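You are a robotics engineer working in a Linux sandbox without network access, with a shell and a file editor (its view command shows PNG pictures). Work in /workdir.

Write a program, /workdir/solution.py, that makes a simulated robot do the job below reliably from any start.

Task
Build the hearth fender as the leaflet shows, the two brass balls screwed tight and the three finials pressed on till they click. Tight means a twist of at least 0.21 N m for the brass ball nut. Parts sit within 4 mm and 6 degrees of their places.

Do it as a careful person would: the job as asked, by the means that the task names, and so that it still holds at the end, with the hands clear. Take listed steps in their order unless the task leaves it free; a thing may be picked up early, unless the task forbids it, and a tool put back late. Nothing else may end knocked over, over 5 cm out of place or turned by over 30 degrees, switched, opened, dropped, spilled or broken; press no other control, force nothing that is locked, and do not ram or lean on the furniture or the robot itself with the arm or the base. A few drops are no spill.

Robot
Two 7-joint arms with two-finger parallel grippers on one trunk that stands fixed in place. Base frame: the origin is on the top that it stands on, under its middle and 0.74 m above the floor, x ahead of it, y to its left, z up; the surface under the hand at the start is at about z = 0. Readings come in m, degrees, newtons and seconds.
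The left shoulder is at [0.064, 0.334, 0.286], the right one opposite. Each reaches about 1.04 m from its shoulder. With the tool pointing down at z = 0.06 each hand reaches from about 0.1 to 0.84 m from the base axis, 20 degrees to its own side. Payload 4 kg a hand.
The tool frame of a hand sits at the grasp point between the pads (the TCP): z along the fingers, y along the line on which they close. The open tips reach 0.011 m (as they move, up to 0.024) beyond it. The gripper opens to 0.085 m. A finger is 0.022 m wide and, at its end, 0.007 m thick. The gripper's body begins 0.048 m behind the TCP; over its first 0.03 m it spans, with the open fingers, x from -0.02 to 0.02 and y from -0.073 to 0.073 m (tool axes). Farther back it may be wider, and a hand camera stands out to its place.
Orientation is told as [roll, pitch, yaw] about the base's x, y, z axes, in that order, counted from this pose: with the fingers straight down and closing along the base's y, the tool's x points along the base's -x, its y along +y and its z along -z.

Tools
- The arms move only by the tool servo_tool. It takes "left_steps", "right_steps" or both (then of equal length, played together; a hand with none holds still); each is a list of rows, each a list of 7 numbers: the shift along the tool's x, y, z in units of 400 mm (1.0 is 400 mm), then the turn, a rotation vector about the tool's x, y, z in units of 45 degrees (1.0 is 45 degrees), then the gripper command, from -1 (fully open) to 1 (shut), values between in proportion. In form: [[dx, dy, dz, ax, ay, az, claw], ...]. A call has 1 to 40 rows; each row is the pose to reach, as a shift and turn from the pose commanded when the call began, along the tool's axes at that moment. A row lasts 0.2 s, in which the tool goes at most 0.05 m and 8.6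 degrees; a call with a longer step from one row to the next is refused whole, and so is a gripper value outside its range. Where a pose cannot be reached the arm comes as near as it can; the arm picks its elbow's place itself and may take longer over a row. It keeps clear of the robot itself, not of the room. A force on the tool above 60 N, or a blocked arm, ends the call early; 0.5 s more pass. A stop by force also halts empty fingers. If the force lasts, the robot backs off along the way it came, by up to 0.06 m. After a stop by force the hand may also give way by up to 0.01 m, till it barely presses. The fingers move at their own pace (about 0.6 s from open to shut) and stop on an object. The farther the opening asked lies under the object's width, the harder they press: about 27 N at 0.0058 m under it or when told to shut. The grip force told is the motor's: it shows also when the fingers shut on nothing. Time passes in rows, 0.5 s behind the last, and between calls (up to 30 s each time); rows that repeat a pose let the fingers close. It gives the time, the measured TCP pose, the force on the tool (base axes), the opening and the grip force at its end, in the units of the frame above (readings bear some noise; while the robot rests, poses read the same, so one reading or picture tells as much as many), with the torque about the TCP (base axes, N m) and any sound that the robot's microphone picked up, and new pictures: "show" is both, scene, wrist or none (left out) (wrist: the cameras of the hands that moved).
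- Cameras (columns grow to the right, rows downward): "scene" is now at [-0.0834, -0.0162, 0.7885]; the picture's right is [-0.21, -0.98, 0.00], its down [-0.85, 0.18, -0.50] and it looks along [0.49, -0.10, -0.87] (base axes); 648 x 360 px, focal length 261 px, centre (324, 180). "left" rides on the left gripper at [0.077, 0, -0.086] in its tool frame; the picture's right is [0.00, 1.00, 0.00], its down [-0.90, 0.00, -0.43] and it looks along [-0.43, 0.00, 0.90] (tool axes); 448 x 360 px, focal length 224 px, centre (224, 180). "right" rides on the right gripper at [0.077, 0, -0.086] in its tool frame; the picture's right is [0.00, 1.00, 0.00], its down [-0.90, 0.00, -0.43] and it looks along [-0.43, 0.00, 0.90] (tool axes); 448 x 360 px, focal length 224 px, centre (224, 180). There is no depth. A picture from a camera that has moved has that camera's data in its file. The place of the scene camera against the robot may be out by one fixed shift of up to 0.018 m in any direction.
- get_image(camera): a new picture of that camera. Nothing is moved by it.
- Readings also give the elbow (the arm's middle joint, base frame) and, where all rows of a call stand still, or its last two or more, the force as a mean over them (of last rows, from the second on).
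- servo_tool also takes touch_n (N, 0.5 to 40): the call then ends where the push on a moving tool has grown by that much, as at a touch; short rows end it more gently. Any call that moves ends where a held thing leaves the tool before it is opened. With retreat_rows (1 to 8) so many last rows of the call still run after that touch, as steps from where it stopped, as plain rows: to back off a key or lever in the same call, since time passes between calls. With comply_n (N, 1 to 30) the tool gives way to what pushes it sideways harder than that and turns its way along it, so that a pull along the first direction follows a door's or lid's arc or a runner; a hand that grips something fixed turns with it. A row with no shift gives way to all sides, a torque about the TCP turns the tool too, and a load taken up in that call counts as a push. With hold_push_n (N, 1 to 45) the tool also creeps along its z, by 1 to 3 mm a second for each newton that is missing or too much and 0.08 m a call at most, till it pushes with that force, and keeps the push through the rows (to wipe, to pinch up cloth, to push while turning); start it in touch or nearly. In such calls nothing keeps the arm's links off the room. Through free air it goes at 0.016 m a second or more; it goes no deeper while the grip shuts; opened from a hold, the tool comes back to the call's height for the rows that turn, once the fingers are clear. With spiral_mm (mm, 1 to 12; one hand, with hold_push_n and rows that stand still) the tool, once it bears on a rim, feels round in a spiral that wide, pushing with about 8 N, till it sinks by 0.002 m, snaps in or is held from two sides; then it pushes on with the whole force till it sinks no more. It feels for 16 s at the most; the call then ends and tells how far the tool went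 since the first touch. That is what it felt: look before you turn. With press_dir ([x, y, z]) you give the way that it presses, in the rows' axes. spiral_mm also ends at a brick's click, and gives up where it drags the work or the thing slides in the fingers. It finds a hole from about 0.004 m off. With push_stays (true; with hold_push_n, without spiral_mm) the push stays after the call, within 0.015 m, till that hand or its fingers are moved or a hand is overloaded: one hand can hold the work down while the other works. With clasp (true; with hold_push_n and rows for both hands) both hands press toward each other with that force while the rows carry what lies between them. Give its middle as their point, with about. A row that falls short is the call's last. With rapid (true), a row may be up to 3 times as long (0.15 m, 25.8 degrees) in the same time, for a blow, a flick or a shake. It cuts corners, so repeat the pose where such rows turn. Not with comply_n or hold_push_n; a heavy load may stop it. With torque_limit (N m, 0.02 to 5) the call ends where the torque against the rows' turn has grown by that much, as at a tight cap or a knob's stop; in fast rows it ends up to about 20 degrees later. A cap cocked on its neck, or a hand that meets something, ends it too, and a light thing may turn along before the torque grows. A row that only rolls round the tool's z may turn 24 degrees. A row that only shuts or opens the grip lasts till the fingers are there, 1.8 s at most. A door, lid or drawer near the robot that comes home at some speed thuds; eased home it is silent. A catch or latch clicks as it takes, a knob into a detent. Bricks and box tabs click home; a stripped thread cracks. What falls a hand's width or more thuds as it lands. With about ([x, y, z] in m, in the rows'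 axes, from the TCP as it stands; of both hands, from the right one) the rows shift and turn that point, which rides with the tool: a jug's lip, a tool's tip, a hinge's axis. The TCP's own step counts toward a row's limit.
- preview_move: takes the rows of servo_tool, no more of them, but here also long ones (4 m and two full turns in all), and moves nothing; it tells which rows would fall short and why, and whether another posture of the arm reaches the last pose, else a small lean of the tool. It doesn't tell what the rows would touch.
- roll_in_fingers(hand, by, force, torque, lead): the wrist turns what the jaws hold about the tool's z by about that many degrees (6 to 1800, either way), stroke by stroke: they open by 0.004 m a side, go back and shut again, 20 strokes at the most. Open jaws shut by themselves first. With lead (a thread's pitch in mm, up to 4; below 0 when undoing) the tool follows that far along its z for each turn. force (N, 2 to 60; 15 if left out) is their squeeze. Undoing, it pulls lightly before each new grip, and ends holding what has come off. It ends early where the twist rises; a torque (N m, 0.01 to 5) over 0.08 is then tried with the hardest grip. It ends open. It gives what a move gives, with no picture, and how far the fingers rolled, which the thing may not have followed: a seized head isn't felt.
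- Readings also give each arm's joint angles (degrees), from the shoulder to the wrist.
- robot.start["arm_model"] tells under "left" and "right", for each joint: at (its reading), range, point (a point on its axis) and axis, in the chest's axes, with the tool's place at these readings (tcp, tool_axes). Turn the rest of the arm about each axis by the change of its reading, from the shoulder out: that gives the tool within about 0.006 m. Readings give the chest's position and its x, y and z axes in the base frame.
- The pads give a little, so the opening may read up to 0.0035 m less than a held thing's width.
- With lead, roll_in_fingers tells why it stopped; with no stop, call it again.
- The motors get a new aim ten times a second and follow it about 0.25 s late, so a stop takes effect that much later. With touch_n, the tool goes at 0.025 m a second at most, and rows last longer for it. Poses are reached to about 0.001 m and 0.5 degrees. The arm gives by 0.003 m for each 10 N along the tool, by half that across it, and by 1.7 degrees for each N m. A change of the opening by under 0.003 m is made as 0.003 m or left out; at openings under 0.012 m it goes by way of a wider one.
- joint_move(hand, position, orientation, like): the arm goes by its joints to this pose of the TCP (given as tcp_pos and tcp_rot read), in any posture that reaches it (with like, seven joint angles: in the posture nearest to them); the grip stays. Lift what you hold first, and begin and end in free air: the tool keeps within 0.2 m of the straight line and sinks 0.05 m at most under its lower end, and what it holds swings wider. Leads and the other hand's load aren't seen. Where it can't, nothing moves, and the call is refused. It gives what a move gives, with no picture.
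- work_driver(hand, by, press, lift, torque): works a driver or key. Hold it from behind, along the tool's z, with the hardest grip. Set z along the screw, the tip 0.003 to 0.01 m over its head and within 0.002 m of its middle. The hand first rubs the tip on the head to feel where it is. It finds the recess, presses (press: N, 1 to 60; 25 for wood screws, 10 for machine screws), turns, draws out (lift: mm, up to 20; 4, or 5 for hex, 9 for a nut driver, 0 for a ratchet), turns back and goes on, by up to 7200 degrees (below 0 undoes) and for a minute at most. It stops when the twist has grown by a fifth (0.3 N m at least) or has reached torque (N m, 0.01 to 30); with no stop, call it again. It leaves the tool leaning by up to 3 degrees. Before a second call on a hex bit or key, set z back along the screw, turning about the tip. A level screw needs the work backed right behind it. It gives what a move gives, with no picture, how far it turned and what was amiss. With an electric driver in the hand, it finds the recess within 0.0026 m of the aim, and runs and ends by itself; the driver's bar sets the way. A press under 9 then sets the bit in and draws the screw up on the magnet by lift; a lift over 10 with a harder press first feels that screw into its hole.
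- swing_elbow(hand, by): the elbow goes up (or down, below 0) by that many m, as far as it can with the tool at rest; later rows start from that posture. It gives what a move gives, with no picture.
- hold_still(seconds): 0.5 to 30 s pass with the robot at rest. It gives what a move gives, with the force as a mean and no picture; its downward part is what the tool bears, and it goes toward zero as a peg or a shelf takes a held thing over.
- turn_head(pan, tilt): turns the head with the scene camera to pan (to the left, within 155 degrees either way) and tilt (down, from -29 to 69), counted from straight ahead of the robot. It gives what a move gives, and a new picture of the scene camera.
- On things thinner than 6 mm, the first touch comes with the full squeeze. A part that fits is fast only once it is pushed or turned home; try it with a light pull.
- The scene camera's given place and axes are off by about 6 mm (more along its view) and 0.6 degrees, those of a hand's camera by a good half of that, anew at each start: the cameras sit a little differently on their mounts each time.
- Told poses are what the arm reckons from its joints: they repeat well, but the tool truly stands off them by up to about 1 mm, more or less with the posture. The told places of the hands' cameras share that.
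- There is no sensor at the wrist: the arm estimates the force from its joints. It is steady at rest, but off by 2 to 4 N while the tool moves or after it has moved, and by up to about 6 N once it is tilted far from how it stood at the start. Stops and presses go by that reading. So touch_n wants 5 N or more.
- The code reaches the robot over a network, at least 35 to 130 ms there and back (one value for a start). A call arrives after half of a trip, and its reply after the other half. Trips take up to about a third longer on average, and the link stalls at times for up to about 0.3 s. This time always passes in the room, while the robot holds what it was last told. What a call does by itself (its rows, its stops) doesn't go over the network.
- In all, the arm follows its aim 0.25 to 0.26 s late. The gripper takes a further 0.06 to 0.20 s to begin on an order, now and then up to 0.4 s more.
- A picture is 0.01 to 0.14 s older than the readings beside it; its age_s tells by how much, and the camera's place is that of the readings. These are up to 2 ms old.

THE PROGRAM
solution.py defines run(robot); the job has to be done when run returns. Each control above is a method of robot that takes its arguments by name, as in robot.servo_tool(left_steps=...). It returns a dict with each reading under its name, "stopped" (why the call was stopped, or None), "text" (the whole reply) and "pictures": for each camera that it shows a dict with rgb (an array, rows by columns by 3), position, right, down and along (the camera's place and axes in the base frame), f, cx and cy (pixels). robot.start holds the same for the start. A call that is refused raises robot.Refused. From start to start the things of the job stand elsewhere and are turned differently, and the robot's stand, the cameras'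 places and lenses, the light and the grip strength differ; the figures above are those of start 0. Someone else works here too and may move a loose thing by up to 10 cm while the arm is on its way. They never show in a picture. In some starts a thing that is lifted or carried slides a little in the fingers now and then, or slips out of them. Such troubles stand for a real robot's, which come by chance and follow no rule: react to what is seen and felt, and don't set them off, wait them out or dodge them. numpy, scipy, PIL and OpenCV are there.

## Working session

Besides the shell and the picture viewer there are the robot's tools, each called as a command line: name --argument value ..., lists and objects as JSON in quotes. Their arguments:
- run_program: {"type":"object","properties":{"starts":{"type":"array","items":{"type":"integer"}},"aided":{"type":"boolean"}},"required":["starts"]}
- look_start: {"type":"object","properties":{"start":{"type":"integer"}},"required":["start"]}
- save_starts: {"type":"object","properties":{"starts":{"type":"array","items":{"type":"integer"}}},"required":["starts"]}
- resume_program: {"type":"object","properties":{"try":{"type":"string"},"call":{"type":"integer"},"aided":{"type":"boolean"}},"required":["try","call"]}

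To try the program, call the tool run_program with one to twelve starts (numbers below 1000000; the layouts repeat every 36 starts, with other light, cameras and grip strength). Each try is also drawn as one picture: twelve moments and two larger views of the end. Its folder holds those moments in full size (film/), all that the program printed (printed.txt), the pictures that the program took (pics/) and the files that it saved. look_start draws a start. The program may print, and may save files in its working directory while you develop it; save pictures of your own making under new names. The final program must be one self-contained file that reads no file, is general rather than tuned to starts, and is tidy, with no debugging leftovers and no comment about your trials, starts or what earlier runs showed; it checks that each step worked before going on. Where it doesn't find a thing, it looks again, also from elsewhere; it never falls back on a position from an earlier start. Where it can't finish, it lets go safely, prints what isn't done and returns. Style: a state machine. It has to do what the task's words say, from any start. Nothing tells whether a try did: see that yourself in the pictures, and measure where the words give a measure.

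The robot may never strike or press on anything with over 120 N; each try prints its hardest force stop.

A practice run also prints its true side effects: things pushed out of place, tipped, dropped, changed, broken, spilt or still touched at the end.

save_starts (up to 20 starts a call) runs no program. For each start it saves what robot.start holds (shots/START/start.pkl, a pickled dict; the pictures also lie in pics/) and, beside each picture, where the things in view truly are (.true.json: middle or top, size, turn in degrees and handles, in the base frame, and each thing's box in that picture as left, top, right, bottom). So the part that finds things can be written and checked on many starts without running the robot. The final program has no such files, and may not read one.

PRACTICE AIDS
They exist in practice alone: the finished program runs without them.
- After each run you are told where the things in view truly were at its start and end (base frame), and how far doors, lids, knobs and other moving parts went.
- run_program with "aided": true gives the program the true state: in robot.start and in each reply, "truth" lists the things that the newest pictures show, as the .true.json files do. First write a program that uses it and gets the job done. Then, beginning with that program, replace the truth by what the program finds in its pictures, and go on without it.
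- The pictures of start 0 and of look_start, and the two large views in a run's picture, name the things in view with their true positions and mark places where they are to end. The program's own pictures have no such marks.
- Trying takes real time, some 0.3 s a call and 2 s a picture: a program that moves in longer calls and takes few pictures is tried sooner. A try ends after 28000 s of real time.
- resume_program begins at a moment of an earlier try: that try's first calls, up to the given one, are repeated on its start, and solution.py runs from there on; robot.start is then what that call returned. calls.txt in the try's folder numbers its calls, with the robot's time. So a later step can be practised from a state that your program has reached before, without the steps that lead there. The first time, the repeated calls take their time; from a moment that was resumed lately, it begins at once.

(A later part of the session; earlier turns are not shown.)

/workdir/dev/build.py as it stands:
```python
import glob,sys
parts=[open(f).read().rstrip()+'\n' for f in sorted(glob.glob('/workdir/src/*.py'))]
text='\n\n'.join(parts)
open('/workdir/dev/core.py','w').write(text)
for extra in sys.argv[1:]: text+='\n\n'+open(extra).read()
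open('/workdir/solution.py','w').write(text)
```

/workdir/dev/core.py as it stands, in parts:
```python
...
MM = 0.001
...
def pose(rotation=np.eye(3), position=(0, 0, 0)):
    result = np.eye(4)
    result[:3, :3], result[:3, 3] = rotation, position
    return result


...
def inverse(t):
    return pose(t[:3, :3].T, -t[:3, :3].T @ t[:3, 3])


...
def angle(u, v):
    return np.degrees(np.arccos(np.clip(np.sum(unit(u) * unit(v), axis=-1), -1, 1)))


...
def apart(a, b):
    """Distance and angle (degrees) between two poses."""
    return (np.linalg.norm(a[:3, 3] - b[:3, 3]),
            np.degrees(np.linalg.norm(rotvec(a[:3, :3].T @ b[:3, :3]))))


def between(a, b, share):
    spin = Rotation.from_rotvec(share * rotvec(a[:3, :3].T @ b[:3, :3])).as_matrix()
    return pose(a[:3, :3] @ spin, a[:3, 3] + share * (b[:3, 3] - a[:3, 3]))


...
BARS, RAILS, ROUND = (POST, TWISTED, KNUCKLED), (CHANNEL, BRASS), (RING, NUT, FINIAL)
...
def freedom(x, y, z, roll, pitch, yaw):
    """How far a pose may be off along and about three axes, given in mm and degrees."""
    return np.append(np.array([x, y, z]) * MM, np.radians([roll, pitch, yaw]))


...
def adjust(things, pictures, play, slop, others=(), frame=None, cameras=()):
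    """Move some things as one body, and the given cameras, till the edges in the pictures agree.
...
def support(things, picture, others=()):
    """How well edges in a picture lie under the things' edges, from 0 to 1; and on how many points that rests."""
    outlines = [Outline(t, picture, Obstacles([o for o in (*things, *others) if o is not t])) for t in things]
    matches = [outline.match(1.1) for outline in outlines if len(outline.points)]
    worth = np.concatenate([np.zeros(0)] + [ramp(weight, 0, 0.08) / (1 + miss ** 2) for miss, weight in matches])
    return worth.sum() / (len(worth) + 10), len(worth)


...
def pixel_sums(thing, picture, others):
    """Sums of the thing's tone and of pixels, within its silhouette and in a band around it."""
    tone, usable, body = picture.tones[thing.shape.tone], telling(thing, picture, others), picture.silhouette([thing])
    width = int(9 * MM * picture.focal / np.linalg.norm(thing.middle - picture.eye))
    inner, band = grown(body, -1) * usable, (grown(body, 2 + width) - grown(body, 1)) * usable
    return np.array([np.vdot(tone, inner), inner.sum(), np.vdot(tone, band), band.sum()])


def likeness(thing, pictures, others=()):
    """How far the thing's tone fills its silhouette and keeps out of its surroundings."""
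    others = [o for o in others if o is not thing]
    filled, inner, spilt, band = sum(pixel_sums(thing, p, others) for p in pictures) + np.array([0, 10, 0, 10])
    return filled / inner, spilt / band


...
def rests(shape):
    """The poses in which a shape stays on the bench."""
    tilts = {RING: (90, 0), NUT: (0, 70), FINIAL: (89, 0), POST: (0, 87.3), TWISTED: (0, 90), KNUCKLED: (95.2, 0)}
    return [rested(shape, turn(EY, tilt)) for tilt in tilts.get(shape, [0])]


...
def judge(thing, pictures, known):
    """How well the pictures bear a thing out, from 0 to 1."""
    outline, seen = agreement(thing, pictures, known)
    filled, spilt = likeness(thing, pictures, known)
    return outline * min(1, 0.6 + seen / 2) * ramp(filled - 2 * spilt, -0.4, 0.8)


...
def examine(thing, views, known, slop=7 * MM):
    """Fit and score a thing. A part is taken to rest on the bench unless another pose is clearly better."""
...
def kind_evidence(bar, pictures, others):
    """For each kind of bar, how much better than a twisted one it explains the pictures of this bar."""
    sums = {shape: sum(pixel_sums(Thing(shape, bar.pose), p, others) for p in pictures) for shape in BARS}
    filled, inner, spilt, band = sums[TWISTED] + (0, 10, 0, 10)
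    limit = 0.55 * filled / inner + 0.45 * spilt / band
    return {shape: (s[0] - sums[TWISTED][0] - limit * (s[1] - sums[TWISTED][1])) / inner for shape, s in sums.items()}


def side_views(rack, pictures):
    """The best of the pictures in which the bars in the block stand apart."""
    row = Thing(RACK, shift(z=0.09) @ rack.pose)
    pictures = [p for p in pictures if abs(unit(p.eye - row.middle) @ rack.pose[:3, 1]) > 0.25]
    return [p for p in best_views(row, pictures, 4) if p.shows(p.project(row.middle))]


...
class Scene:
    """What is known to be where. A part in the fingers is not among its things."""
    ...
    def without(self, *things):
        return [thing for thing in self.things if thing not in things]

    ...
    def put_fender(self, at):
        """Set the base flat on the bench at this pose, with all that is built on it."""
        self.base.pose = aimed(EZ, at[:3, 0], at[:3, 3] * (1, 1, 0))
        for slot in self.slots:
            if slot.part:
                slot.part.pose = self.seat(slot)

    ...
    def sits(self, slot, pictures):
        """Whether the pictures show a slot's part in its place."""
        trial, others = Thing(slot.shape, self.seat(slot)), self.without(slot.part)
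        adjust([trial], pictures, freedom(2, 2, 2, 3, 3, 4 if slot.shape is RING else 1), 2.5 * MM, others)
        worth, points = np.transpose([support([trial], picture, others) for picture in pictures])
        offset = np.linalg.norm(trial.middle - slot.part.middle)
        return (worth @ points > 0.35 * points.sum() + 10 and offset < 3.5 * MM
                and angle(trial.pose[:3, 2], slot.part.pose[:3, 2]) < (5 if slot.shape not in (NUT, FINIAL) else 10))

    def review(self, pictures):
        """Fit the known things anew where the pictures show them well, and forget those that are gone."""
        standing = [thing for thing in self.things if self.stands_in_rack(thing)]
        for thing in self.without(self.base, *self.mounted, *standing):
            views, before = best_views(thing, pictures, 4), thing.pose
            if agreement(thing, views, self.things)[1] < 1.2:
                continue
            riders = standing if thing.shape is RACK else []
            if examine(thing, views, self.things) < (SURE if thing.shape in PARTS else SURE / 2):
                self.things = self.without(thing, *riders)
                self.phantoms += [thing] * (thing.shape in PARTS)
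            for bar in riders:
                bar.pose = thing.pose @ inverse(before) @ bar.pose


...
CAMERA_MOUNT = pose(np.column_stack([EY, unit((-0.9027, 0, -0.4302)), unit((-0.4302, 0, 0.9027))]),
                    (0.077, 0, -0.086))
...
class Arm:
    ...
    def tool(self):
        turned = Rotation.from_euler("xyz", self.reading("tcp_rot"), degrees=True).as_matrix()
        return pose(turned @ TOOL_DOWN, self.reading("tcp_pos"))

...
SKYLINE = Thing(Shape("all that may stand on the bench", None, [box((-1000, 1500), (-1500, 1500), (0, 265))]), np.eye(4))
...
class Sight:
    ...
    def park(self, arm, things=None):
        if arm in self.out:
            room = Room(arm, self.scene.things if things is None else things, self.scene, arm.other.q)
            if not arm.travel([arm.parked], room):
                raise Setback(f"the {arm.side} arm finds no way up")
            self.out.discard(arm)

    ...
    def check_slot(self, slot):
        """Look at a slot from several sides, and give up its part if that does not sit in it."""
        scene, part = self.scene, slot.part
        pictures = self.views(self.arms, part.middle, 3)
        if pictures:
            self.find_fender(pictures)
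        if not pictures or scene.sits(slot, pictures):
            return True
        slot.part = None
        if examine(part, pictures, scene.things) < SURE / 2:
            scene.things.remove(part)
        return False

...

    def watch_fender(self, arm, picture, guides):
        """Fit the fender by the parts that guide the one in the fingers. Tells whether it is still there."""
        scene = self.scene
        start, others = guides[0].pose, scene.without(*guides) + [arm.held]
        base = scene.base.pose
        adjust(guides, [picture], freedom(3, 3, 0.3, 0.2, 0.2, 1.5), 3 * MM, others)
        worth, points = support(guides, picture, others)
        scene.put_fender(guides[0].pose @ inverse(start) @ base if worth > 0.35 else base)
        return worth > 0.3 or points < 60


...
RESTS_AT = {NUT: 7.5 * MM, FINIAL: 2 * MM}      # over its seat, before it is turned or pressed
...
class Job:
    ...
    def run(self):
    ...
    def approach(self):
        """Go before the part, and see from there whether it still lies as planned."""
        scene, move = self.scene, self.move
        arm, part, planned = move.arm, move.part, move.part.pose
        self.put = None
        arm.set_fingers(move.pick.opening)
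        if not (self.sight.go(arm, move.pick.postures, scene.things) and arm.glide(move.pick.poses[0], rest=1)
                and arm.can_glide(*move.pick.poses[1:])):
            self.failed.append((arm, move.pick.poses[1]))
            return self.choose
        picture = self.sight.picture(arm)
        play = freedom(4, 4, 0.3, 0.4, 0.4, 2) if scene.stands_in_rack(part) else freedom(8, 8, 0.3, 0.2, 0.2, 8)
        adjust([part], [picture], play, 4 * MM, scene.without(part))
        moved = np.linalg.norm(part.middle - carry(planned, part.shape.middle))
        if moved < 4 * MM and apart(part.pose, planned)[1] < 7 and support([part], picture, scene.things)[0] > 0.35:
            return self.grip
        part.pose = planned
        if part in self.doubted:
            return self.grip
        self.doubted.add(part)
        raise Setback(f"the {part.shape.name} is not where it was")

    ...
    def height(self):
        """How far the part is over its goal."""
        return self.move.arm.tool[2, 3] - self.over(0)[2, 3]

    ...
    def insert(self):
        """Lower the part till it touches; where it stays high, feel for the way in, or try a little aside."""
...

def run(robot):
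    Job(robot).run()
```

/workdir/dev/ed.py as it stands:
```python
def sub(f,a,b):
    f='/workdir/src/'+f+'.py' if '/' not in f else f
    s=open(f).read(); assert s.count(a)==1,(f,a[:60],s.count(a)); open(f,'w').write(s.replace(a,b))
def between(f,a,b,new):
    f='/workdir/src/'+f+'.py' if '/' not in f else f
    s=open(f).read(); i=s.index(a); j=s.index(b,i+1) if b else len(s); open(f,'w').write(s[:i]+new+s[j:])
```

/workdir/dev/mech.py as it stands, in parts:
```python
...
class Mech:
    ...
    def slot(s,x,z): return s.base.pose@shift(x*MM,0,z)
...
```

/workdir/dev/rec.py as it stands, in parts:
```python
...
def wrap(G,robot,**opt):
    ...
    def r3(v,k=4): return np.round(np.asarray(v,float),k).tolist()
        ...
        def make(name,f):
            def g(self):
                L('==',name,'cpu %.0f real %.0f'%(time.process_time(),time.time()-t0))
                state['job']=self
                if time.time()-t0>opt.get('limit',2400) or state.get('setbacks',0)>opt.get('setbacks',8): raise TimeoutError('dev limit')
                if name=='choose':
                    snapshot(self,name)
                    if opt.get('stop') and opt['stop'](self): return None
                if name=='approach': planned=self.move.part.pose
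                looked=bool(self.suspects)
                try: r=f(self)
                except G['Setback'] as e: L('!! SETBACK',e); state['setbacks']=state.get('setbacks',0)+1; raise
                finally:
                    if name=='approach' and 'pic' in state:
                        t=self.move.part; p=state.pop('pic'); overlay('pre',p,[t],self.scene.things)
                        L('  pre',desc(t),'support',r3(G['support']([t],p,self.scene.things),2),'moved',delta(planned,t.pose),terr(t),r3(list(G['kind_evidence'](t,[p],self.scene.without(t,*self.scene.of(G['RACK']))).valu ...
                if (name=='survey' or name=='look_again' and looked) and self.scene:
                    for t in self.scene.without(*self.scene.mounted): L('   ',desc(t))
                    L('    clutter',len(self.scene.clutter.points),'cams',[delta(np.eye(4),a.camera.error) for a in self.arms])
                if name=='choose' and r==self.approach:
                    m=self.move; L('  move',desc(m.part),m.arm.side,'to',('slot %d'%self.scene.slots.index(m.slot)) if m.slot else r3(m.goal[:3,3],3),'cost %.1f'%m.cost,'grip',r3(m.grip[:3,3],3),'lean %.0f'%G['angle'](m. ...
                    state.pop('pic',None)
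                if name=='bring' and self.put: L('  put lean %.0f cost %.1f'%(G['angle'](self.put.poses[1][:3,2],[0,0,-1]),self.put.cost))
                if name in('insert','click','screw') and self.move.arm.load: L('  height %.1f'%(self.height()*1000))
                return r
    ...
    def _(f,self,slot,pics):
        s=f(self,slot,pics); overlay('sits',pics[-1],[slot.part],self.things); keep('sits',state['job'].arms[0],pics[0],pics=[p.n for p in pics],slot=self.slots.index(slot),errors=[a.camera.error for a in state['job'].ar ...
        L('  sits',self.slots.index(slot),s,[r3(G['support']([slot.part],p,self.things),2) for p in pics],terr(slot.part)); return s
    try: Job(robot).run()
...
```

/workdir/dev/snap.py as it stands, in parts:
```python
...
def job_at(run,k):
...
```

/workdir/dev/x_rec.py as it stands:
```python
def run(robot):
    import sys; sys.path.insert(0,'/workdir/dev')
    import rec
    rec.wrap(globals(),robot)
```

```bash
cd /workdir && python3 - <<'E'
import sys; sys.path.insert(0,'/workdir/dev')
from ed import *
between('d_scene','        worth, points = np.transpose([support([trial]','    def review(','''        return (np.linalg.norm(trial.middle - slot.part.middle) < 4.5 * MM
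                and angle(trial.pose[:3, 2], slot.part.pose[:3, 2]) < 6
                and likeness(trial, pictures, others)[0] > 0.5 and kind_of(trial, pictures, others) is slot.shape)

''')
sub('c3_search','''def side_views(rack''','''def kind_of(thing, pictures, others):
    """The thing's shape, unless it is a bar that is clearly of another kind."""
    evidence = kind_evidence(thing, pictures, others) if thing.shape in BARS else {thing.shape: 0}
    return max(evidence, key=lambda shape: evidence[shape] + 0.02 * (shape is thing.shape))


def side_views(rack''')
sub('g_sight','''        slot.part = None
        if examine(part''','''        slot.part, part.shape = None, kind_of(part, pictures, scene.without(part))
        if examine(part''')
between('g_sight','    def watch_fender(',None,'''    def watch_fender(self, arm, picture, guides):
        """Fit the fender by the parts that guide the one in the fingers. Tells whether it is still there."""
        scene = self.scene
        base, start, others = scene.base.pose, guides[0].pose, scene.without(*guides) + [arm.held]
        adjust(guides, [picture], freedom(3, 3, 0.3, 0.2, 0.2, 1.5), 3 * MM, others)
        scene.put_fender(guides[0].pose @ inverse(start) @ base if support(guides, picture, others) > 0.35 else base)
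        filled, pixels = pixel_sums(scene.base, picture, scene.without(scene.base) + [arm.held])[:2]
        return pixels < 150 or filled > 0.55 * pixels
''')
sub('c2_fitting','from 0 to 1; and on how many points that rests."""','from 0 to 1."""')
sub('c2_fitting','return worth.sum() / (len(worth) + 10), len(worth)','return worth.sum() / (len(worth) + 10)')
sub('h_job','''        if moved < 4 * MM and apart(part.pose, planned)[1] < 7 and support([part], picture, scene.things)[0] > 0.35:
''','''        if moved < 4 * MM and apart(part.pose, planned)[1] < 7 and likeness(part, [picture], scene.things)[0] > 0.5:
''')
R='/workdir/dev/rec.py'
sub(R,"'support',r3(G['support']([t],p,self.scene.things),2),","'support',r3(G['support']([t],p,self.scene.things),2),'like',r3(G['likeness'](t,[p],self.scene.things),2),")
sub(R,"[r3(G['support']([slot.part],p,self.things),2) for p in pics]","r3(G['likeness'](slot.part,pics,self.things),2)")
open('/workdir/dev/x_rec.py','w').write('''def run(robot):
    import sys; sys.path.insert(0,'/workdir/dev')
    import rec
    rec.wrap(globals(),robot,limit=5400,setbacks=14)
''')
E
grep -n "support(" src/*.py; python3 dev/build.py dev/x_rec.py && python3 -m pyflakes solution.py 2>/dev/null; cat > /tmp/w/fk.py <<'E'
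import sys; sys.path[:0]=['/workdir/dev']
from snap import *
# run the state machine on the fake robot, with sight stubbed
job=job_at(sys.argv[1],0); S=Sight
S.picture=lambda s,a:type('P',(),dict(pose=a.tool@CAMERA_MOUNT))()
S.fit_load=lambda *a:None; S.watch_fender=lambda *a:True; Scene.sits=lambda *a:True; S.look_around=lambda *a:None
import core; core.adjust=lambda *a,**k:None; core.likeness=lambda *a:(1,0); core.examine=lambda *a:1
fk=job.link.robot; st=fk.servo_tool
def servo(**k):
    r=st(**k); m=job.move
    if m:
        r[m.arm.side+'_finger_gap']=max(r[m.arm.side+'_finger_gap'],m.hold.width)
        if k.get('touch_n') and m.arm.load and job.put:
            job.link.reply=r; h=job.height()-(RESTS_AT.get(m.part.shape,0) if m.slot else 0)
            if h<0: r[m.arm.side+'_tcp_pos'][2]-=h
        if k.get('hold_push_n'): r['text']='heard: snap'
    return r
fk.servo_tool=servo
def roll(**k):
    fk.state[k['hand']+'_tcp_pos'][2]-=0.0075; return dict(fk.state,text='torque asked')
fk.roll_in_fingers=roll
job.sight.park(job.arms[0],[SKYLINE]); job.sight.park(job.arms[1],[SKYLINE])
job.begin=job.choose; job.run(); print(fk.calls,fk.state['time'])
E
time python3 /tmp/w/fk.py 015_start3 2>&1 | tail -22
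```

```text
src/c2_fitting.py:195:def support(things, picture, others=()):
src/g_sight.py:209:        scene.put_fender(guides[0].pose @ inverse(start) @ base if support(guides, picture, others) > 0.35 else base)
Step 2: a collared post is in place
Step 2: a collared post is in place
Step 3: a knuckled bar is in place
Step 3: a twisted bar is in place
Step 3: a twisted bar is in place
Step 4: a channel rail is in place
Step 5: a forged ring is in place
Step 5: a forged ring is in place
Step 5: a forged ring is in place
Step 5: a forged ring is in place
Step 6: a brass rail is in place
Step 7: a brass ball nut is in place
Step 7: a brass ball nut is in place
Step 8: a bud finial is in place
Step 8: a bud finial is in place
Step 8: a bud finial is in place
The fender is built.
366 694.0443531692416
real	0m46.866s
user	0m46.765s
sys	0m0.096s
```

run_program --starts '[41,42,45,49,53,57,59,64,65,66,68,69]'

```text
start 41: the program ran to its end; ended at 1748 s after 789 calls; force stops 0; side effects: none; picture: runs/016_start41/film.png
truly, at the start (base frame, m): fender base middle [0.348, 0.063, 0.023], turned -89.0 degrees; collared post middle [0.389, 0.397, 0.106], turned -86.0 degrees; twisted bar middle [0.385, 0.451, 0.106], turned -86.0 degrees; knuckled bar middle [0.383, 0.41, 0.052], turned 121.0 degrees; twisted bar middle [0.395, 0.302, 0.106], turned -86.0 degrees; collared post middle [0.392, 0.35, 0.106], turned -86.0 degrees; channel rail middle [0.127, 0.046, 0.006], turned -84.0 degrees; brass rail middle [0.489, -0.012, 0.004], turned -94.0 degrees; forged ring middle [0.216, -0.119, 0.023], turned 87.0 degrees; forged ring middle [0.37, -0.423, 0.023], turned -59.0 degrees; forged ring middle [0.316, -0.115, 0.023], turned -149.0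 degrees; forged ring middle [0.365, -0.27, 0.023], turned 168.0 degrees; brass ball nut middle [0.117, -0.14, 0.018], turned -112.0 degrees; bud finial middle [0.222, 0.05, 0.012], turned -96.0 degrees; bud finial middle [0.343, -0.325, 0.012], turned -110.0 degrees; bud finial middle [0.146, -0.201, 0.012], turned -101.0 degrees
truly, at the end (base frame, m): fender base middle [0.348, 0.063, 0.023], turned -89.0 degrees; collared post middle [0.347, 0.184, 0.114], turned -89.0 degrees; twisted bar middle [0.348, 0.123, 0.114], turned -89.0 degrees; knuckled bar middle [0.348, 0.063, 0.114], turned 91.0 degrees; twisted bar middle [0.349, 0.003, 0.114], turned -180.0 degrees; collared post middle [0.349, -0.056, 0.114], turned -89.0 degrees; channel rail middle [0.348, 0.064, 0.14], turned -90.0 degrees; brass rail middle [0.348, 0.064, 0.194], turned -89.0 degrees; forged ring middle [0.349, -0.027, 0.165], turned 91.0 degrees; forged ring middle [0.348, 0.034, 0.165], turned -89.0 degrees; forged ring middle [0.349, 0.094, 0.165], turned -90.0 degrees; forged ring middle [0.348, 0.154, 0.166], turned -90.0 degrees; brass ball nut middle [0.033, 0.25, 0.015], turned -34.0 degrees; bud finial middle [0.222, 0.05, 0.012], turned -96.0 degrees; bud finial middle [0.343, -0.325, 0.012], turned -110.0 degrees; bud finial middle [0.146, -0.201, 0.012], turned -101.0 degrees
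placed 12 setbacks 7 cpu 171 real 3000 calls 789 mem 388

start 42: the program ran to its end; ended at 2537 s after 937 calls; force stops 0; side effects: none; picture: runs/016_start42/film.png
truly, at the start (base frame, m): fender base middle [0.327, 0.065, 0.023], turned -94.0 degrees; collared post middle [0.391, 0.425, 0.106], turned -85.0 degrees; twisted bar middle [0.387, 0.473, 0.106], turned -85.0 degrees; knuckled bar middle [0.486, -0.025, 0.03], turned -171.0 degrees; twisted bar middle [0.399, 0.329, 0.106], turned -85.0 degrees; collared post middle [0.395, 0.377, 0.106], turned -85.0 degrees; channel rail middle [0.172, 0.159, 0.006], turned 75.0 degrees; brass rail middle [0.463, 0.07, 0.004], turned -99.0 degrees; forged ring middle [0.478, -0.25, 0.023], turned -56.0 degrees; forged ring middle [0.426, -0.196, 0.023], turned -156.0 degrees; forged ring middle [0.454, -0.139, 0.023], turned -120.0 degrees; forged ring middle [0.189, -0.092, 0.023], turned -137.0 degrees; brass ball nut middle [0.351, -0.158, 0.018], turned -31.0 degrees; bud finial middle [0.367, -0.45, 0.012], turned -12.0 degrees; bud finial middle [0.21, -0.032, 0.012], turned 10.0 degrees; bud finial middle [0.204, -0.16, 0.012], turned 112.0 degrees
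truly, at the end (base frame, m): fender base middle [0.334, 0.124, 0.023], turned -88.0 degrees; collared post middle [0.33, 0.244, 0.114], turned 179.0 degrees; twisted bar middle [0.332, 0.184, 0.114], turned -178.0 degrees; knuckled bar middle [0.333, 0.124, 0.114], turned -178.0 degrees; twisted bar middle [0.335, 0.065, 0.114], turned -178.0 degrees; collared post middle [0.337, 0.004, 0.114], turned -180.0 degrees; channel rail middle [0.333, 0.124, 0.14], turned 92.0 degrees; brass rail middle [0.333, 0.125, 0.194], turned -88.0 degrees; forged ring middle [0.334, 0.094, 0.166], turned -89.0 degrees; forged ring middle [0.331, 0.214, 0.166], turned -88.0 degrees; forged ring middle [0.338, 0.035, 0.166], turned -88.0 degrees; forged ring middle [0.333, 0.154, 0.166], turned -88.0 degrees; brass ball nut middle [0.329, 0.244, 0.215], turned -121.0 degrees; bud finial middle [0.332, 0.185, 0.219], turned -180.0 degrees; bud finial middle [0.333, 0.124, 0.219], turned 48.0 degrees; bud finial middle [0.335, 0.065, 0.219], turned -179.0 degrees
placed 16 setbacks 6 cpu 125 real 5022 calls 937 mem 392

start 45: the program ran to its end; ended at 1201 s after 575 calls; force stops 0; side effects: none; picture: runs/016_start45/film.png
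truly, at the start (base frame, m): fender base middle [0.36, 0.165, 0.023], turned -90.0 degrees; collared post middle [0.46, 0.517, 0.106], turned -103.0 degrees; twisted bar middle [0.471, 0.564, 0.106], turned -103.0 degrees; knuckled bar middle [0.502, 0.193, 0.019], turned 17.0 degrees; twisted bar middle [0.438, 0.424, 0.106], turned -103.0 degrees; collared post middle [0.449, 0.47, 0.106], turned -103.0 degrees; channel rail middle [0.126, 0.105, 0.006], turned -71.0 degrees; brass rail middle [0.476, 0.145, 0.004], turned -97.0 degrees; forged ring middle [0.343, -0.061, 0.023], turned -140.0 degrees; forged ring middle [0.24, 0.093, 0.023], turned -48.0 degrees; forged ring middle [0.357, -0.172, 0.023], turned 107.0 degrees; forged ring middle [0.168, -0.156, 0.023], turned 55.0 degrees; brass ball nut middle [0.545, -0.115, 0.018], turned -130.0 degrees; bud finial middle [0.229, -0.324, 0.012], turned -159.0 degrees; bud finial middle [0.403, -0.078, 0.012], turned -118.0 degrees; bud finial middle [0.147, -0.077, 0.012], turned 110.0 degrees
truly, at the end (base frame, m): fender base middle [0.36, 0.165, 0.023], turned -90.0 degrees; collared post middle [0.36, 0.285, 0.114], turned -90.0 degrees; twisted bar middle [0.36, 0.225, 0.114], turned 180.0 degrees; knuckled bar middle [0.36, 0.165, 0.114], turned 0.0 degrees; twisted bar middle [0.36, 0.105, 0.114], turned -180.0 degrees; collared post middle [0.36, 0.045, 0.114], turned -90.0 degrees; channel rail middle [0.361, 0.166, 0.14], turned -90.0 degrees; brass rail middle [0.476, 0.145, 0.004], turned -97.0 degrees; forged ring middle [0.361, 0.135, 0.165], turned -90.0 degrees; forged ring middle [0.415, 0.075, 0.013], turned -88.0 degrees; forged ring middle [0.32, 0.074, 0.024], turned 93.0 degrees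; forged ring middle [0.36, 0.195, 0.165], turned 90.0 degrees; brass ball nut middle [0.545, -0.115, 0.018], turned -130.0 degrees; bud finial middle [0.229, -0.324, 0.012], turned -159.0 degrees; bud finial middle [0.403, -0.078, 0.012], turned -118.0 degrees; bud finial middle [0.147, -0.077, 0.012], turned 110.0 degrees
placed 9 setbacks 1 cpu 168 real 1933 calls 575 mem 388

start 49: the program ran to its end; ended at 1316 s after 496 calls; force stops 0; side effects: none; picture: runs/016_start49/film.png
truly, at the start (base frame, m): fender base middle [0.519, -0.006, 0.023], turned -179.0 degrees; collared post middle [0.876, -0.011, 0.106], turned 178.0 degrees; knuckled bar middle [0.63, -0.15, 0.015], turned 113.0 degrees; twisted bar middle [0.78, -0.007, 0.106], turned 178.0 degrees; collared post middle [0.828, -0.009, 0.106], turned 178.0 degrees; channel rail middle [0.617, 0.222, 0.006], turned 38.0 degrees; brass rail middle [0.542, -0.131, 0.004], turned 179.0 degrees; forged ring middle [0.14, -0.017, 0.023], turned 85.0 degrees; forged ring middle [0.314, -0.032, 0.023], turned -32.0 degrees; forged ring middle [0.07, 0.046, 0.023], turned 108.0 degrees; forged ring middle [0.165, -0.104, 0.023], turned 128.0 degrees; brass ball nut middle [0.037, 0.106, 0.018], turned 152.0 degrees; bud finial middle [0.309, -0.083, 0.012], turned -6.0 degrees; bud finial middle [0.253, -0.124, 0.012], turned 77.0 degrees; bud finial middle [0.19, 0.222, 0.012], turned -2.0 degrees; brass ball nut middle [0.216, 0.156, 0.018], turned 89.0 degrees
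truly, at the end (base frame, m): fender base middle [0.519, -0.006, 0.023], turned -179.0 degrees; collared post middle [0.876, -0.011, 0.106], turned 178.0 degrees; twisted bar middle [0.924, -0.013, 0.106], turned 178.0 degrees; knuckled bar middle [0.63, -0.15, 0.015], turned 113.0 degrees; twisted bar middle [0.78, -0.007, 0.106], turned 178.0 degrees; collared post middle [0.639, -0.004, 0.114], turned -179.0 degrees; channel rail middle [0.617, 0.222, 0.006], turned 38.0 degrees; brass rail middle [0.542, -0.131, 0.004], turned 179.0 degrees; forged ring middle [0.14, -0.017, 0.023], turned 85.0 degrees; forged ring middle [0.314, -0.032, 0.023], turned -32.0 degrees; forged ring middle [0.07, 0.046, 0.023], turned 108.0 degrees; forged ring middle [0.165, -0.104, 0.023], turned 128.0 degrees; brass ball nut middle [0.037, 0.106, 0.018], turned 152.0 degrees; bud finial middle [0.309, -0.083, 0.012], turned -6.0 degrees; bud finial middle [0.253, -0.124, 0.012], turned 77.0 degrees; bud finial middle [0.19, 0.222, 0.012], turned -2.0 degrees
dev limit
placed 1 setbacks 15 cpu 111 real 1731 calls 496 mem 376

start 53: the program ran to its end; ended at 1318 s after 667 calls; force stops 0; side effects: none; picture: runs/016_start53/film.png
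truly, at the start (base frame, m): fender base middle [0.317, 0.069, 0.023], turned -97.0 degrees; collared post middle [0.313, 0.42, 0.106], turned -78.0 degrees; twisted bar middle [0.304, 0.467, 0.106], turned -78.0 degrees; knuckled bar middle [0.281, 0.324, 0.098], turned -133.0 degrees; twisted bar middle [0.333, 0.326, 0.106], turned -78.0 degrees; collared post middle [0.323, 0.373, 0.106], turned -78.0 degrees; channel rail middle [0.135, 0.004, 0.006], turned 98.0 degrees; brass rail middle [0.467, 0.211, 0.004], turned -94.0 degrees; forged ring middle [0.511, -0.289, 0.023], turned 34.0 degrees; forged ring middle [0.496, -0.119, 0.023], turned 43.0 degrees; forged ring middle [0.305, -0.444, 0.023], turned -142.0 degrees; forged ring middle [0.215, -0.466, 0.023], turned 92.0 degrees; brass ball nut middle [0.429, -0.187, 0.018], turned -105.0 degrees; bud finial middle [0.097, -0.198, 0.012], turned -15.0 degrees; bud finial middle [0.334, -0.291, 0.012], turned -101.0 degrees; bud finial middle [0.501, -0.032, 0.012], turned -106.0 degrees
truly, at the end (base frame, m): fender base middle [0.317, 0.071, 0.023], turned -97.0 degrees; collared post middle [0.331, 0.189, 0.114], turned -97.0 degrees; twisted bar middle [0.324, 0.128, 0.114], turned -97.0 degrees; knuckled bar middle [0.316, 0.069, 0.114], turned 173.0 degrees; twisted bar middle [0.308, 0.011, 0.114], turned 173.0 degrees; collared post middle [0.302, -0.047, 0.114], turned -97.0 degrees; channel rail middle [0.314, 0.067, 0.18], turned 84.0 degrees; brass rail middle [0.467, 0.211, 0.004], turned -94.0 degrees; forged ring middle [0.511, -0.289, 0.023], turned 34.0 degrees; forged ring middle [0.496, -0.119, 0.023], turned 43.0 degrees; forged ring middle [0.305, -0.444, 0.023], turned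 -142.0 degrees; forged ring middle [0.215, -0.466, 0.023], turned 92.0 degrees; brass ball nut middle [0.429, -0.187, 0.018], turned -105.0 degrees; bud finial middle [0.097, -0.198, 0.012], turned -15.0 degrees; bud finial middle [0.334, -0.291, 0.012], turned -101.0 degrees; bud finial middle [0.501, -0.032, 0.012], turned -106.0 degrees
placed 5 setbacks 4 cpu 220 real 2285 calls 667 mem 427

start 57: the program ran to its end; ended at 1786 s after 735 calls; force stops 0; side effects: none; picture: runs/016_start57/film.png
truly, at the start (base frame, m): fender base middle [0.329, 0.062, 0.023], turned -84.0 degrees; collared post middle [0.307, 0.416, 0.106], turned -63.0 degrees; twisted bar middle [0.285, 0.459, 0.106], turned -63.0 degrees; knuckled bar middle [0.501, 0.225, 0.019], turned 175.0 degrees; twisted bar middle [0.35, 0.33, 0.106], turned -63.0 degrees; collared post middle [0.328, 0.373, 0.106], turned -63.0 degrees; channel rail middle [0.124, 0.069, 0.006], turned -84.0 degrees; brass rail middle [0.479, 0.084, 0.004], turned -99.0 degrees; forged ring middle [0.134, -0.098, 0.023], turned 176.0 degrees; forged ring middle [0.173, -0.157, 0.023], turned 16.0 degrees; forged ring middle [0.496, -0.262, 0.023], turned 149.0 degrees; forged ring middle [0.199, 0.034, 0.023], turned 125.0 degrees; brass ball nut middle [0.35, -0.387, 0.018], turned 119.0 degrees; bud finial middle [0.401, -0.147, 0.012], turned -24.0 degrees; bud finial middle [0.49, -0.134, 0.012], turned 127.0 degrees; bud finial middle [0.283, -0.415, 0.012], turned -49.0 degrees
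truly, at the end (base frame, m): fender base middle [0.29, 0.052, 0.023], turned -103.0 degrees; collared post middle [0.317, 0.169, 0.114], turned -105.0 degrees; twisted bar middle [0.303, 0.11, 0.114], turned -103.0 degrees; knuckled bar middle [0.29, 0.052, 0.114], turned 77.0 degrees; twisted bar middle [0.277, -0.007, 0.114], turned -103.0 degrees; collared post middle [0.264, -0.065, 0.114], turned -104.0 degrees; channel rail middle [0.29, 0.052, 0.14], turned -103.0 degrees; brass rail middle [0.291, 0.052, 0.194], turned -103.0 degrees; forged ring middle [0.282, 0.023, 0.166], turned -103.0 degrees; forged ring middle [0.295, 0.081, 0.166], turned 77.0 degrees; forged ring middle [0.341, 0.134, 0.034], turned -90.0 degrees; forged ring middle [0.27, -0.036, 0.166], turned 76.0 degrees; brass ball nut middle [0.317, 0.169, 0.215], turned 145.0 degrees; bud finial middle [0.29, 0.052, 0.219], turned 153.0 degrees; bud finial middle [0.358, 0.091, 0.01], turned 151.0 degrees; bud finial middle [0.277, -0.007, 0.219], turned -179.0 degrees
placed 15 setbacks 2 cpu 146 real 3246 calls 735 mem 400

start 59: the program ran to its end; ended at 1284 s after 548 calls; force stops 0; side effects: none; picture: runs/016_start59/film.png
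truly, at the start (base frame, m): fender base middle [0.529, -0.012, 0.023], turned 179.0 degrees; collared post middle [0.871, 0.012, 0.106], turned 165.0 degrees; twisted bar middle [0.917, -0.001, 0.106], turned 165.0 degrees; knuckled bar middle [0.39, 0.241, 0.015], turned -108.0 degrees; twisted bar middle [0.778, 0.037, 0.106], turned 165.0 degrees; collared post middle [0.825, 0.025, 0.106], turned 165.0 degrees; channel rail middle [0.56, 0.193, 0.006], turned -15.0 degrees; brass rail middle [0.541, -0.153, 0.004], turned 2.0 degrees; forged ring middle [0.562, -0.116, 0.023], turned 13.0 degrees; forged ring middle [0.258, 0.155, 0.023], turned 153.0 degrees; forged ring middle [0.455, -0.111, 0.023], turned -76.0 degrees; forged ring middle [0.399, 0.104, 0.023], turned -54.0 degrees; brass ball nut middle [0.267, -0.09, 0.018], turned 46.0 degrees; bud finial middle [0.341, -0.101, 0.012], turned 42.0 degrees; bud finial middle [0.326, 0.154, 0.012], turned 173.0 degrees; bud finial middle [0.059, 0.067, 0.012], turned -164.0 degrees
truly, at the end (base frame, m): fender base middle [0.529, -0.012, 0.023], turned 179.0 degrees; collared post middle [0.649, -0.013, 0.114], turned 179.0 degrees; twisted bar middle [0.917, -0.001, 0.106], turned 165.0 degrees; knuckled bar middle [0.529, -0.012, 0.114], turned 90.0 degrees; twisted bar middle [0.469, -0.011, 0.114], turned 179.0 degrees; collared post middle [0.408, -0.011, 0.114], turned 179.0 degrees; channel rail middle [0.56, 0.193, 0.006], turned -15.0 degrees; brass rail middle [0.541, -0.153, 0.004], turned 2.0 degrees; forged ring middle [0.562, -0.116, 0.023], turned 13.0 degrees; forged ring middle [0.258, 0.155, 0.023], turned 153.0 degrees; forged ring middle [0.455, -0.111, 0.023], turned -76.0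 degrees; forged ring middle [0.399, 0.104, 0.023], turned -54.0 degrees; brass ball nut middle [0.267, -0.09, 0.018], turned 46.0 degrees; bud finial middle [0.341, -0.101, 0.012], turned 42.0 degrees; bud finial middle [0.326, 0.154, 0.012], turned 173.0 degrees; bud finial middle [0.059, 0.067, 0.012], turned -164.0 degrees
dev limit
placed 4 setbacks 15 cpu 124 real 1715 calls 548 mem 348

start 64: the program ran to its end; ended at 2838 s after 995 calls; force stops 0; side effects: none; picture: runs/016_start64/film.png
truly, at the start (base frame, m): fender base middle [0.321, 0.059, 0.023], turned -87.0 degrees; collared post middle [0.286, 0.401, 0.106], turned -107.0 degrees; twisted bar middle [0.3, 0.447, 0.106], turned -107.0 degrees; knuckled bar middle [0.472, 0.395, 0.013], turned 30.0 degrees; twisted bar middle [0.257, 0.31, 0.106], turned -107.0 degrees; collared post middle [0.271, 0.355, 0.106], turned -107.0 degrees; channel rail middle [0.165, 0.016, 0.006], turned 85.0 degrees; brass rail middle [0.463, 0.123, 0.004], turned -80.0 degrees; forged ring middle [0.318, -0.313, 0.023], turned -61.0 degrees; forged ring middle [0.363, -0.381, 0.023], turned -157.0 degrees; forged ring middle [0.426, 0.008, 0.006], turned 83.0 degrees; forged ring middle [0.509, -0.308, 0.023], turned -153.0 degrees; brass ball nut middle [0.375, -0.237, 0.018], turned 174.0 degrees; bud finial middle [0.145, -0.196, 0.012], turned -94.0 degrees; bud finial middle [0.439, -0.255, 0.012], turned -35.0 degrees; bud finial middle [0.394, -0.159, 0.012], turned -127.0 degrees
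truly, at the end (base frame, m): fender base middle [0.42, 0.155, 0.023], turned -103.0 degrees; collared post middle [0.393, 0.038, 0.114], turned -104.0 degrees; twisted bar middle [0.406, 0.097, 0.114], turned 167.0 degrees; knuckled bar middle [0.419, 0.155, 0.114], turned 167.0 degrees; twisted bar middle [0.434, 0.213, 0.114], turned 167.0 degrees; collared post middle [0.447, 0.272, 0.114], turned -106.0 degrees; channel rail middle [0.42, 0.155, 0.14], turned 77.0 degrees; brass rail middle [0.42, 0.154, 0.194], turned -103.0 degrees; forged ring middle [0.442, 0.242, 0.166], turned 77.0 degrees; forged ring middle [0.498, 0.155, 0.006], turned -57.0 degrees; forged ring middle [0.473, 0.088, 0.006], turned 107.0 degrees; forged ring middle [0.472, 0.116, 0.014], turned 10.0 degrees; brass ball nut middle [0.393, 0.038, 0.215], turned -94.0 degrees; bud finial middle [0.419, 0.155, 0.219], turned -132.0 degrees; bud finial middle [0.434, 0.212, 0.219], turned 80.0 degrees; bud finial middle [0.406, 0.097, 0.219], turned 168.0 degrees
placed 16 setbacks 7 cpu 295 real 4986 calls 995 mem 413

start 65: the program ran to its end; ended at 918 s after 329 calls; force stops 0; side effects: none; picture: runs/016_start65/film.png
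truly, at the start (base frame, m): fender base middle [0.371, 0.081, 0.023], turned -94.0 degrees; collared post middle [0.389, 0.427, 0.106], turned -84.0 degrees; twisted bar middle [0.384, 0.474, 0.106], turned -84.0 degrees; knuckled bar middle [0.531, 0.132, 0.013], turned 28.0 degrees; twisted bar middle [0.399, 0.331, 0.106], turned -84.0 degrees; collared post middle [0.394, 0.379, 0.106], turned -84.0 degrees; channel rail middle [0.175, 0.037, 0.006], turned -87.0 degrees; brass rail middle [0.483, 0.141, 0.004], turned -89.0 degrees; forged ring middle [0.203, -0.307, 0.023], turned 77.0 degrees; forged ring middle [0.346, -0.225, 0.023], turned -112.0 degrees; forged ring middle [0.373, -0.34, 0.023], turned 117.0 degrees; forged ring middle [0.465, -0.227, 0.023], turned -83.0 degrees; brass ball nut middle [0.344, -0.156, 0.018], turned -8.0 degrees; bud finial middle [0.245, 0.035, 0.012], turned 24.0 degrees; bud finial middle [0.118, -0.255, 0.012], turned 11.0 degrees; bud finial middle [0.195, -0.145, 0.012], turned 76.0 degrees
truly, at the end (base frame, m): fender base middle [0.371, 0.081, 0.023], turned -94.0 degrees; collared post middle [0.379, 0.2, 0.114], turned -94.0 degrees; twisted bar middle [0.384, 0.474, 0.106], turned -84.0 degrees; knuckled bar middle [0.531, 0.132, 0.013], turned 28.0 degrees; twisted bar middle [0.399, 0.331, 0.106], turned -84.0 degrees; collared post middle [0.363, -0.039, 0.114], turned -94.0 degrees; channel rail middle [0.175, 0.037, 0.006], turned -87.0 degrees; brass rail middle [0.483, 0.141, 0.004], turned -89.0 degrees; forged ring middle [0.203, -0.307, 0.023], turned 77.0 degrees; forged ring middle [0.346, -0.225, 0.023], turned -112.0 degrees; forged ring middle [0.373, -0.34, 0.023], turned 117.0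 degrees; forged ring middle [0.465, -0.227, 0.023], turned -83.0 degrees; brass ball nut middle [0.344, -0.156, 0.018], turned -8.0 degrees; bud finial middle [0.245, 0.035, 0.012], turned 24.0 degrees; bud finial middle [0.118, -0.255, 0.012], turned 11.0 degrees; bud finial middle [0.195, -0.145, 0.012], turned 76.0 degrees
placed 2 setbacks 1 cpu 322 real 1517 calls 329 mem 389

start 66: the program ran to its end; ended at 2393 s after 965 calls; force stops 0; side effects: none; picture: runs/016_start66/film.png
truly, at the start (base frame, m): fender base middle [0.361, 0.147, 0.023], turned -95.0 degrees; collared post middle [0.316, 0.491, 0.106], turned -92.0 degrees; twisted bar middle [0.318, 0.539, 0.106], turned -92.0 degrees; knuckled bar middle [0.367, 0.384, 0.098], turned 59.0 degrees; twisted bar middle [0.314, 0.395, 0.106], turned -92.0 degrees; collared post middle [0.315, 0.443, 0.106], turned -92.0 degrees; channel rail middle [0.248, 0.147, 0.006], turned -91.0 degrees; brass rail middle [0.489, 0.307, 0.004], turned 98.0 degrees; forged ring middle [0.176, 0.141, 0.023], turned 172.0 degrees; forged ring middle [0.364, -0.293, 0.023], turned -132.0 degrees; forged ring middle [0.074, -0.064, 0.023], turned -96.0 degrees; forged ring middle [0.125, 0.18, 0.023], turned 10.0 degrees; brass ball nut middle [0.153, -0.277, 0.018], turned -162.0 degrees; bud finial middle [0.274, -0.291, 0.012], turned 8.0 degrees; bud finial middle [0.427, -0.143, 0.012], turned -171.0 degrees; bud finial middle [0.103, 0.086, 0.012], turned -168.0 degrees
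truly, at the end (base frame, m): fender base middle [0.361, 0.147, 0.023], turned -95.0 degrees; collared post middle [0.351, 0.027, 0.114], turned 83.0 degrees; twisted bar middle [0.356, 0.087, 0.114], turned 175.0 degrees; knuckled bar middle [0.361, 0.147, 0.114], turned -5.0 degrees; twisted bar middle [0.366, 0.206, 0.114], turned 175.0 degrees; collared post middle [0.37, 0.266, 0.114], turned 173.0 degrees; channel rail middle [0.361, 0.147, 0.14], turned -94.0 degrees; brass rail middle [0.36, 0.147, 0.194], turned 85.0 degrees; forged ring middle [0.359, 0.117, 0.166], turned 85.0 degrees; forged ring middle [0.354, 0.057, 0.166], turned -95.0 degrees; forged ring middle [0.368, 0.236, 0.166], turned 85.0 degrees; forged ring middle [0.365, 0.176, 0.166], turned -94.0 degrees; brass ball nut middle [0.37, 0.266, 0.215], turned -34.0 degrees; bud finial middle [0.366, 0.207, 0.22], turned -162.0 degrees; bud finial middle [0.361, 0.147, 0.219], turned -49.0 degrees; bud finial middle [0.356, 0.087, 0.219], turned -170.0 degrees
dev limit
placed 15 setbacks 15 cpu 289 real 4219 calls 965 mem 395

start 68: the program ran to its end; ended at 1027 s after 474 calls; force stops 0; side effects: none; picture: runs/016_start68/film.png
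truly, at the start (base frame, m): fender base middle [0.375, 0.081, 0.023], turned -96.0 degrees; collared post middle [0.36, 0.418, 0.106], turned -90.0 degrees; twisted bar middle [0.36, 0.466, 0.106], turned -90.0 degrees; knuckled bar middle [0.424, 0.446, 0.013], turned -169.0 degrees; twisted bar middle [0.36, 0.322, 0.106], turned -90.0 degrees; collared post middle [0.36, 0.37, 0.106], turned -90.0 degrees; channel rail middle [0.159, 0.192, 0.006], turned 95.0 degrees; brass rail middle [0.5, 0.106, 0.004], turned 85.0 degrees; forged ring middle [0.584, -0.211, 0.023], turned -46.0 degrees; forged ring middle [0.556, -0.29, 0.023], turned -129.0 degrees; forged ring middle [0.339, -0.28, 0.023], turned -35.0 degrees; forged ring middle [0.352, -0.174, 0.023], turned 11.0 degrees; brass ball nut middle [0.145, -0.255, 0.018], turned -56.0 degrees; bud finial middle [0.455, -0.275, 0.012], turned 111.0 degrees; bud finial middle [0.369, -0.434, 0.012], turned 41.0 degrees; bud finial middle [0.48, -0.111, 0.012], turned 160.0 degrees
truly, at the end (base frame, m): fender base middle [0.375, 0.081, 0.023], turned -96.0 degrees; collared post middle [0.362, -0.038, 0.114], turned 84.0 degrees; twisted bar middle [0.381, 0.141, 0.114], turned 175.0 degrees; knuckled bar middle [0.375, 0.082, 0.114], turned 84.0 degrees; twisted bar middle [0.369, 0.023, 0.114], turned 174.0 degrees; collared post middle [0.387, 0.199, 0.114], turned 174.0 degrees; channel rail middle [0.376, 0.084, 0.18], turned 85.0 degrees; brass rail middle [0.5, 0.106, 0.004], turned 85.0 degrees; forged ring middle [0.584, -0.211, 0.023], turned -46.0 degrees; forged ring middle [0.556, -0.29, 0.023], turned -129.0 degrees; forged ring middle [0.339, -0.28, 0.023], turned -35.0 degrees;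 forged ring middle [0.352, -0.174, 0.023], turned 11.0 degrees; brass ball nut middle [0.145, -0.255, 0.018], turned -56.0 degrees; bud finial middle [0.455, -0.275, 0.012], turned 111.0 degrees; bud finial middle [0.369, -0.434, 0.012], turned 41.0 degrees; bud finial middle [0.48, -0.111, 0.012], turned 160.0 degrees
placed 5 setbacks 2 cpu 197 real 1639 calls 474 mem 385

start 69: the program ran to its end; ended at 1164 s after 428 calls; force stops 0; side effects: none; picture: runs/016_start69/film.png
truly, at the start (base frame, m): fender base middle [0.499, 0.005, 0.023], turned -169.0 degrees; collared post middle [0.847, 0.026, 0.106], turned 169.0 degrees; twisted bar middle [0.894, 0.017, 0.106], turned 169.0 degrees; knuckled bar middle [0.561, -0.161, 0.013], turned 106.0 degrees; twisted bar middle [0.753, 0.044, 0.106], turned 169.0 degrees; collared post middle [0.8, 0.035, 0.106], turned 169.0 degrees; channel rail middle [0.409, 0.295, 0.006], turned 9.0 degrees; brass rail middle [0.541, -0.126, 0.004], turned -176.0 degrees; forged ring middle [0.345, -0.133, 0.023], turned -128.0 degrees; forged ring middle [0.084, 0.146, 0.023], turned -141.0 degrees; forged ring middle [0.217, -0.218, 0.023], turned -163.0 degrees; forged ring middle [0.454, 0.16, 0.023], turned 38.0 degrees; brass ball nut middle [0.182, -0.033, 0.018], turned 43.0 degrees; bud finial middle [0.149, -0.093, 0.012], turned 27.0 degrees; bud finial middle [0.079, -0.093, 0.012], turned -133.0 degrees; bud finial middle [0.284, 0.176, 0.012], turned 152.0 degrees
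truly, at the end (base frame, m): fender base middle [0.499, 0.005, 0.023], turned -169.0 degrees; collared post middle [0.617, 0.028, 0.114], turned -169.0 degrees; twisted bar middle [0.894, 0.016, 0.106], turned 169.0 degrees; knuckled bar middle [0.561, -0.161, 0.013], turned 106.0 degrees; twisted bar middle [0.753, 0.044, 0.106], turned 169.0 degrees; collared post middle [0.381, -0.017, 0.114], turned 101.0 degrees; channel rail middle [0.409, 0.295, 0.006], turned 9.0 degrees; brass rail middle [0.541, -0.126, 0.004], turned -176.0 degrees; forged ring middle [0.345, -0.133, 0.023], turned -128.0 degrees; forged ring middle [0.084, 0.146, 0.023], turned -141.0 degrees; forged ring middle [0.217, -0.218, 0.023], turned -163.0 degrees; forged ring middle [0.454, 0.16, 0.023], turned 38.0 degrees; brass ball nut middle [0.182, -0.033, 0.018], turned 43.0 degrees; bud finial middle [0.149, -0.093, 0.012], turned 27.0 degrees; bud finial middle [0.079, -0.093, 0.012], turned -133.0 degrees; bud finial middle [0.284, 0.176, 0.012], turned 152.0 degrees
dev limit
placed 2 setbacks 15 cpu 199 real 1640 calls 428 mem 356
```

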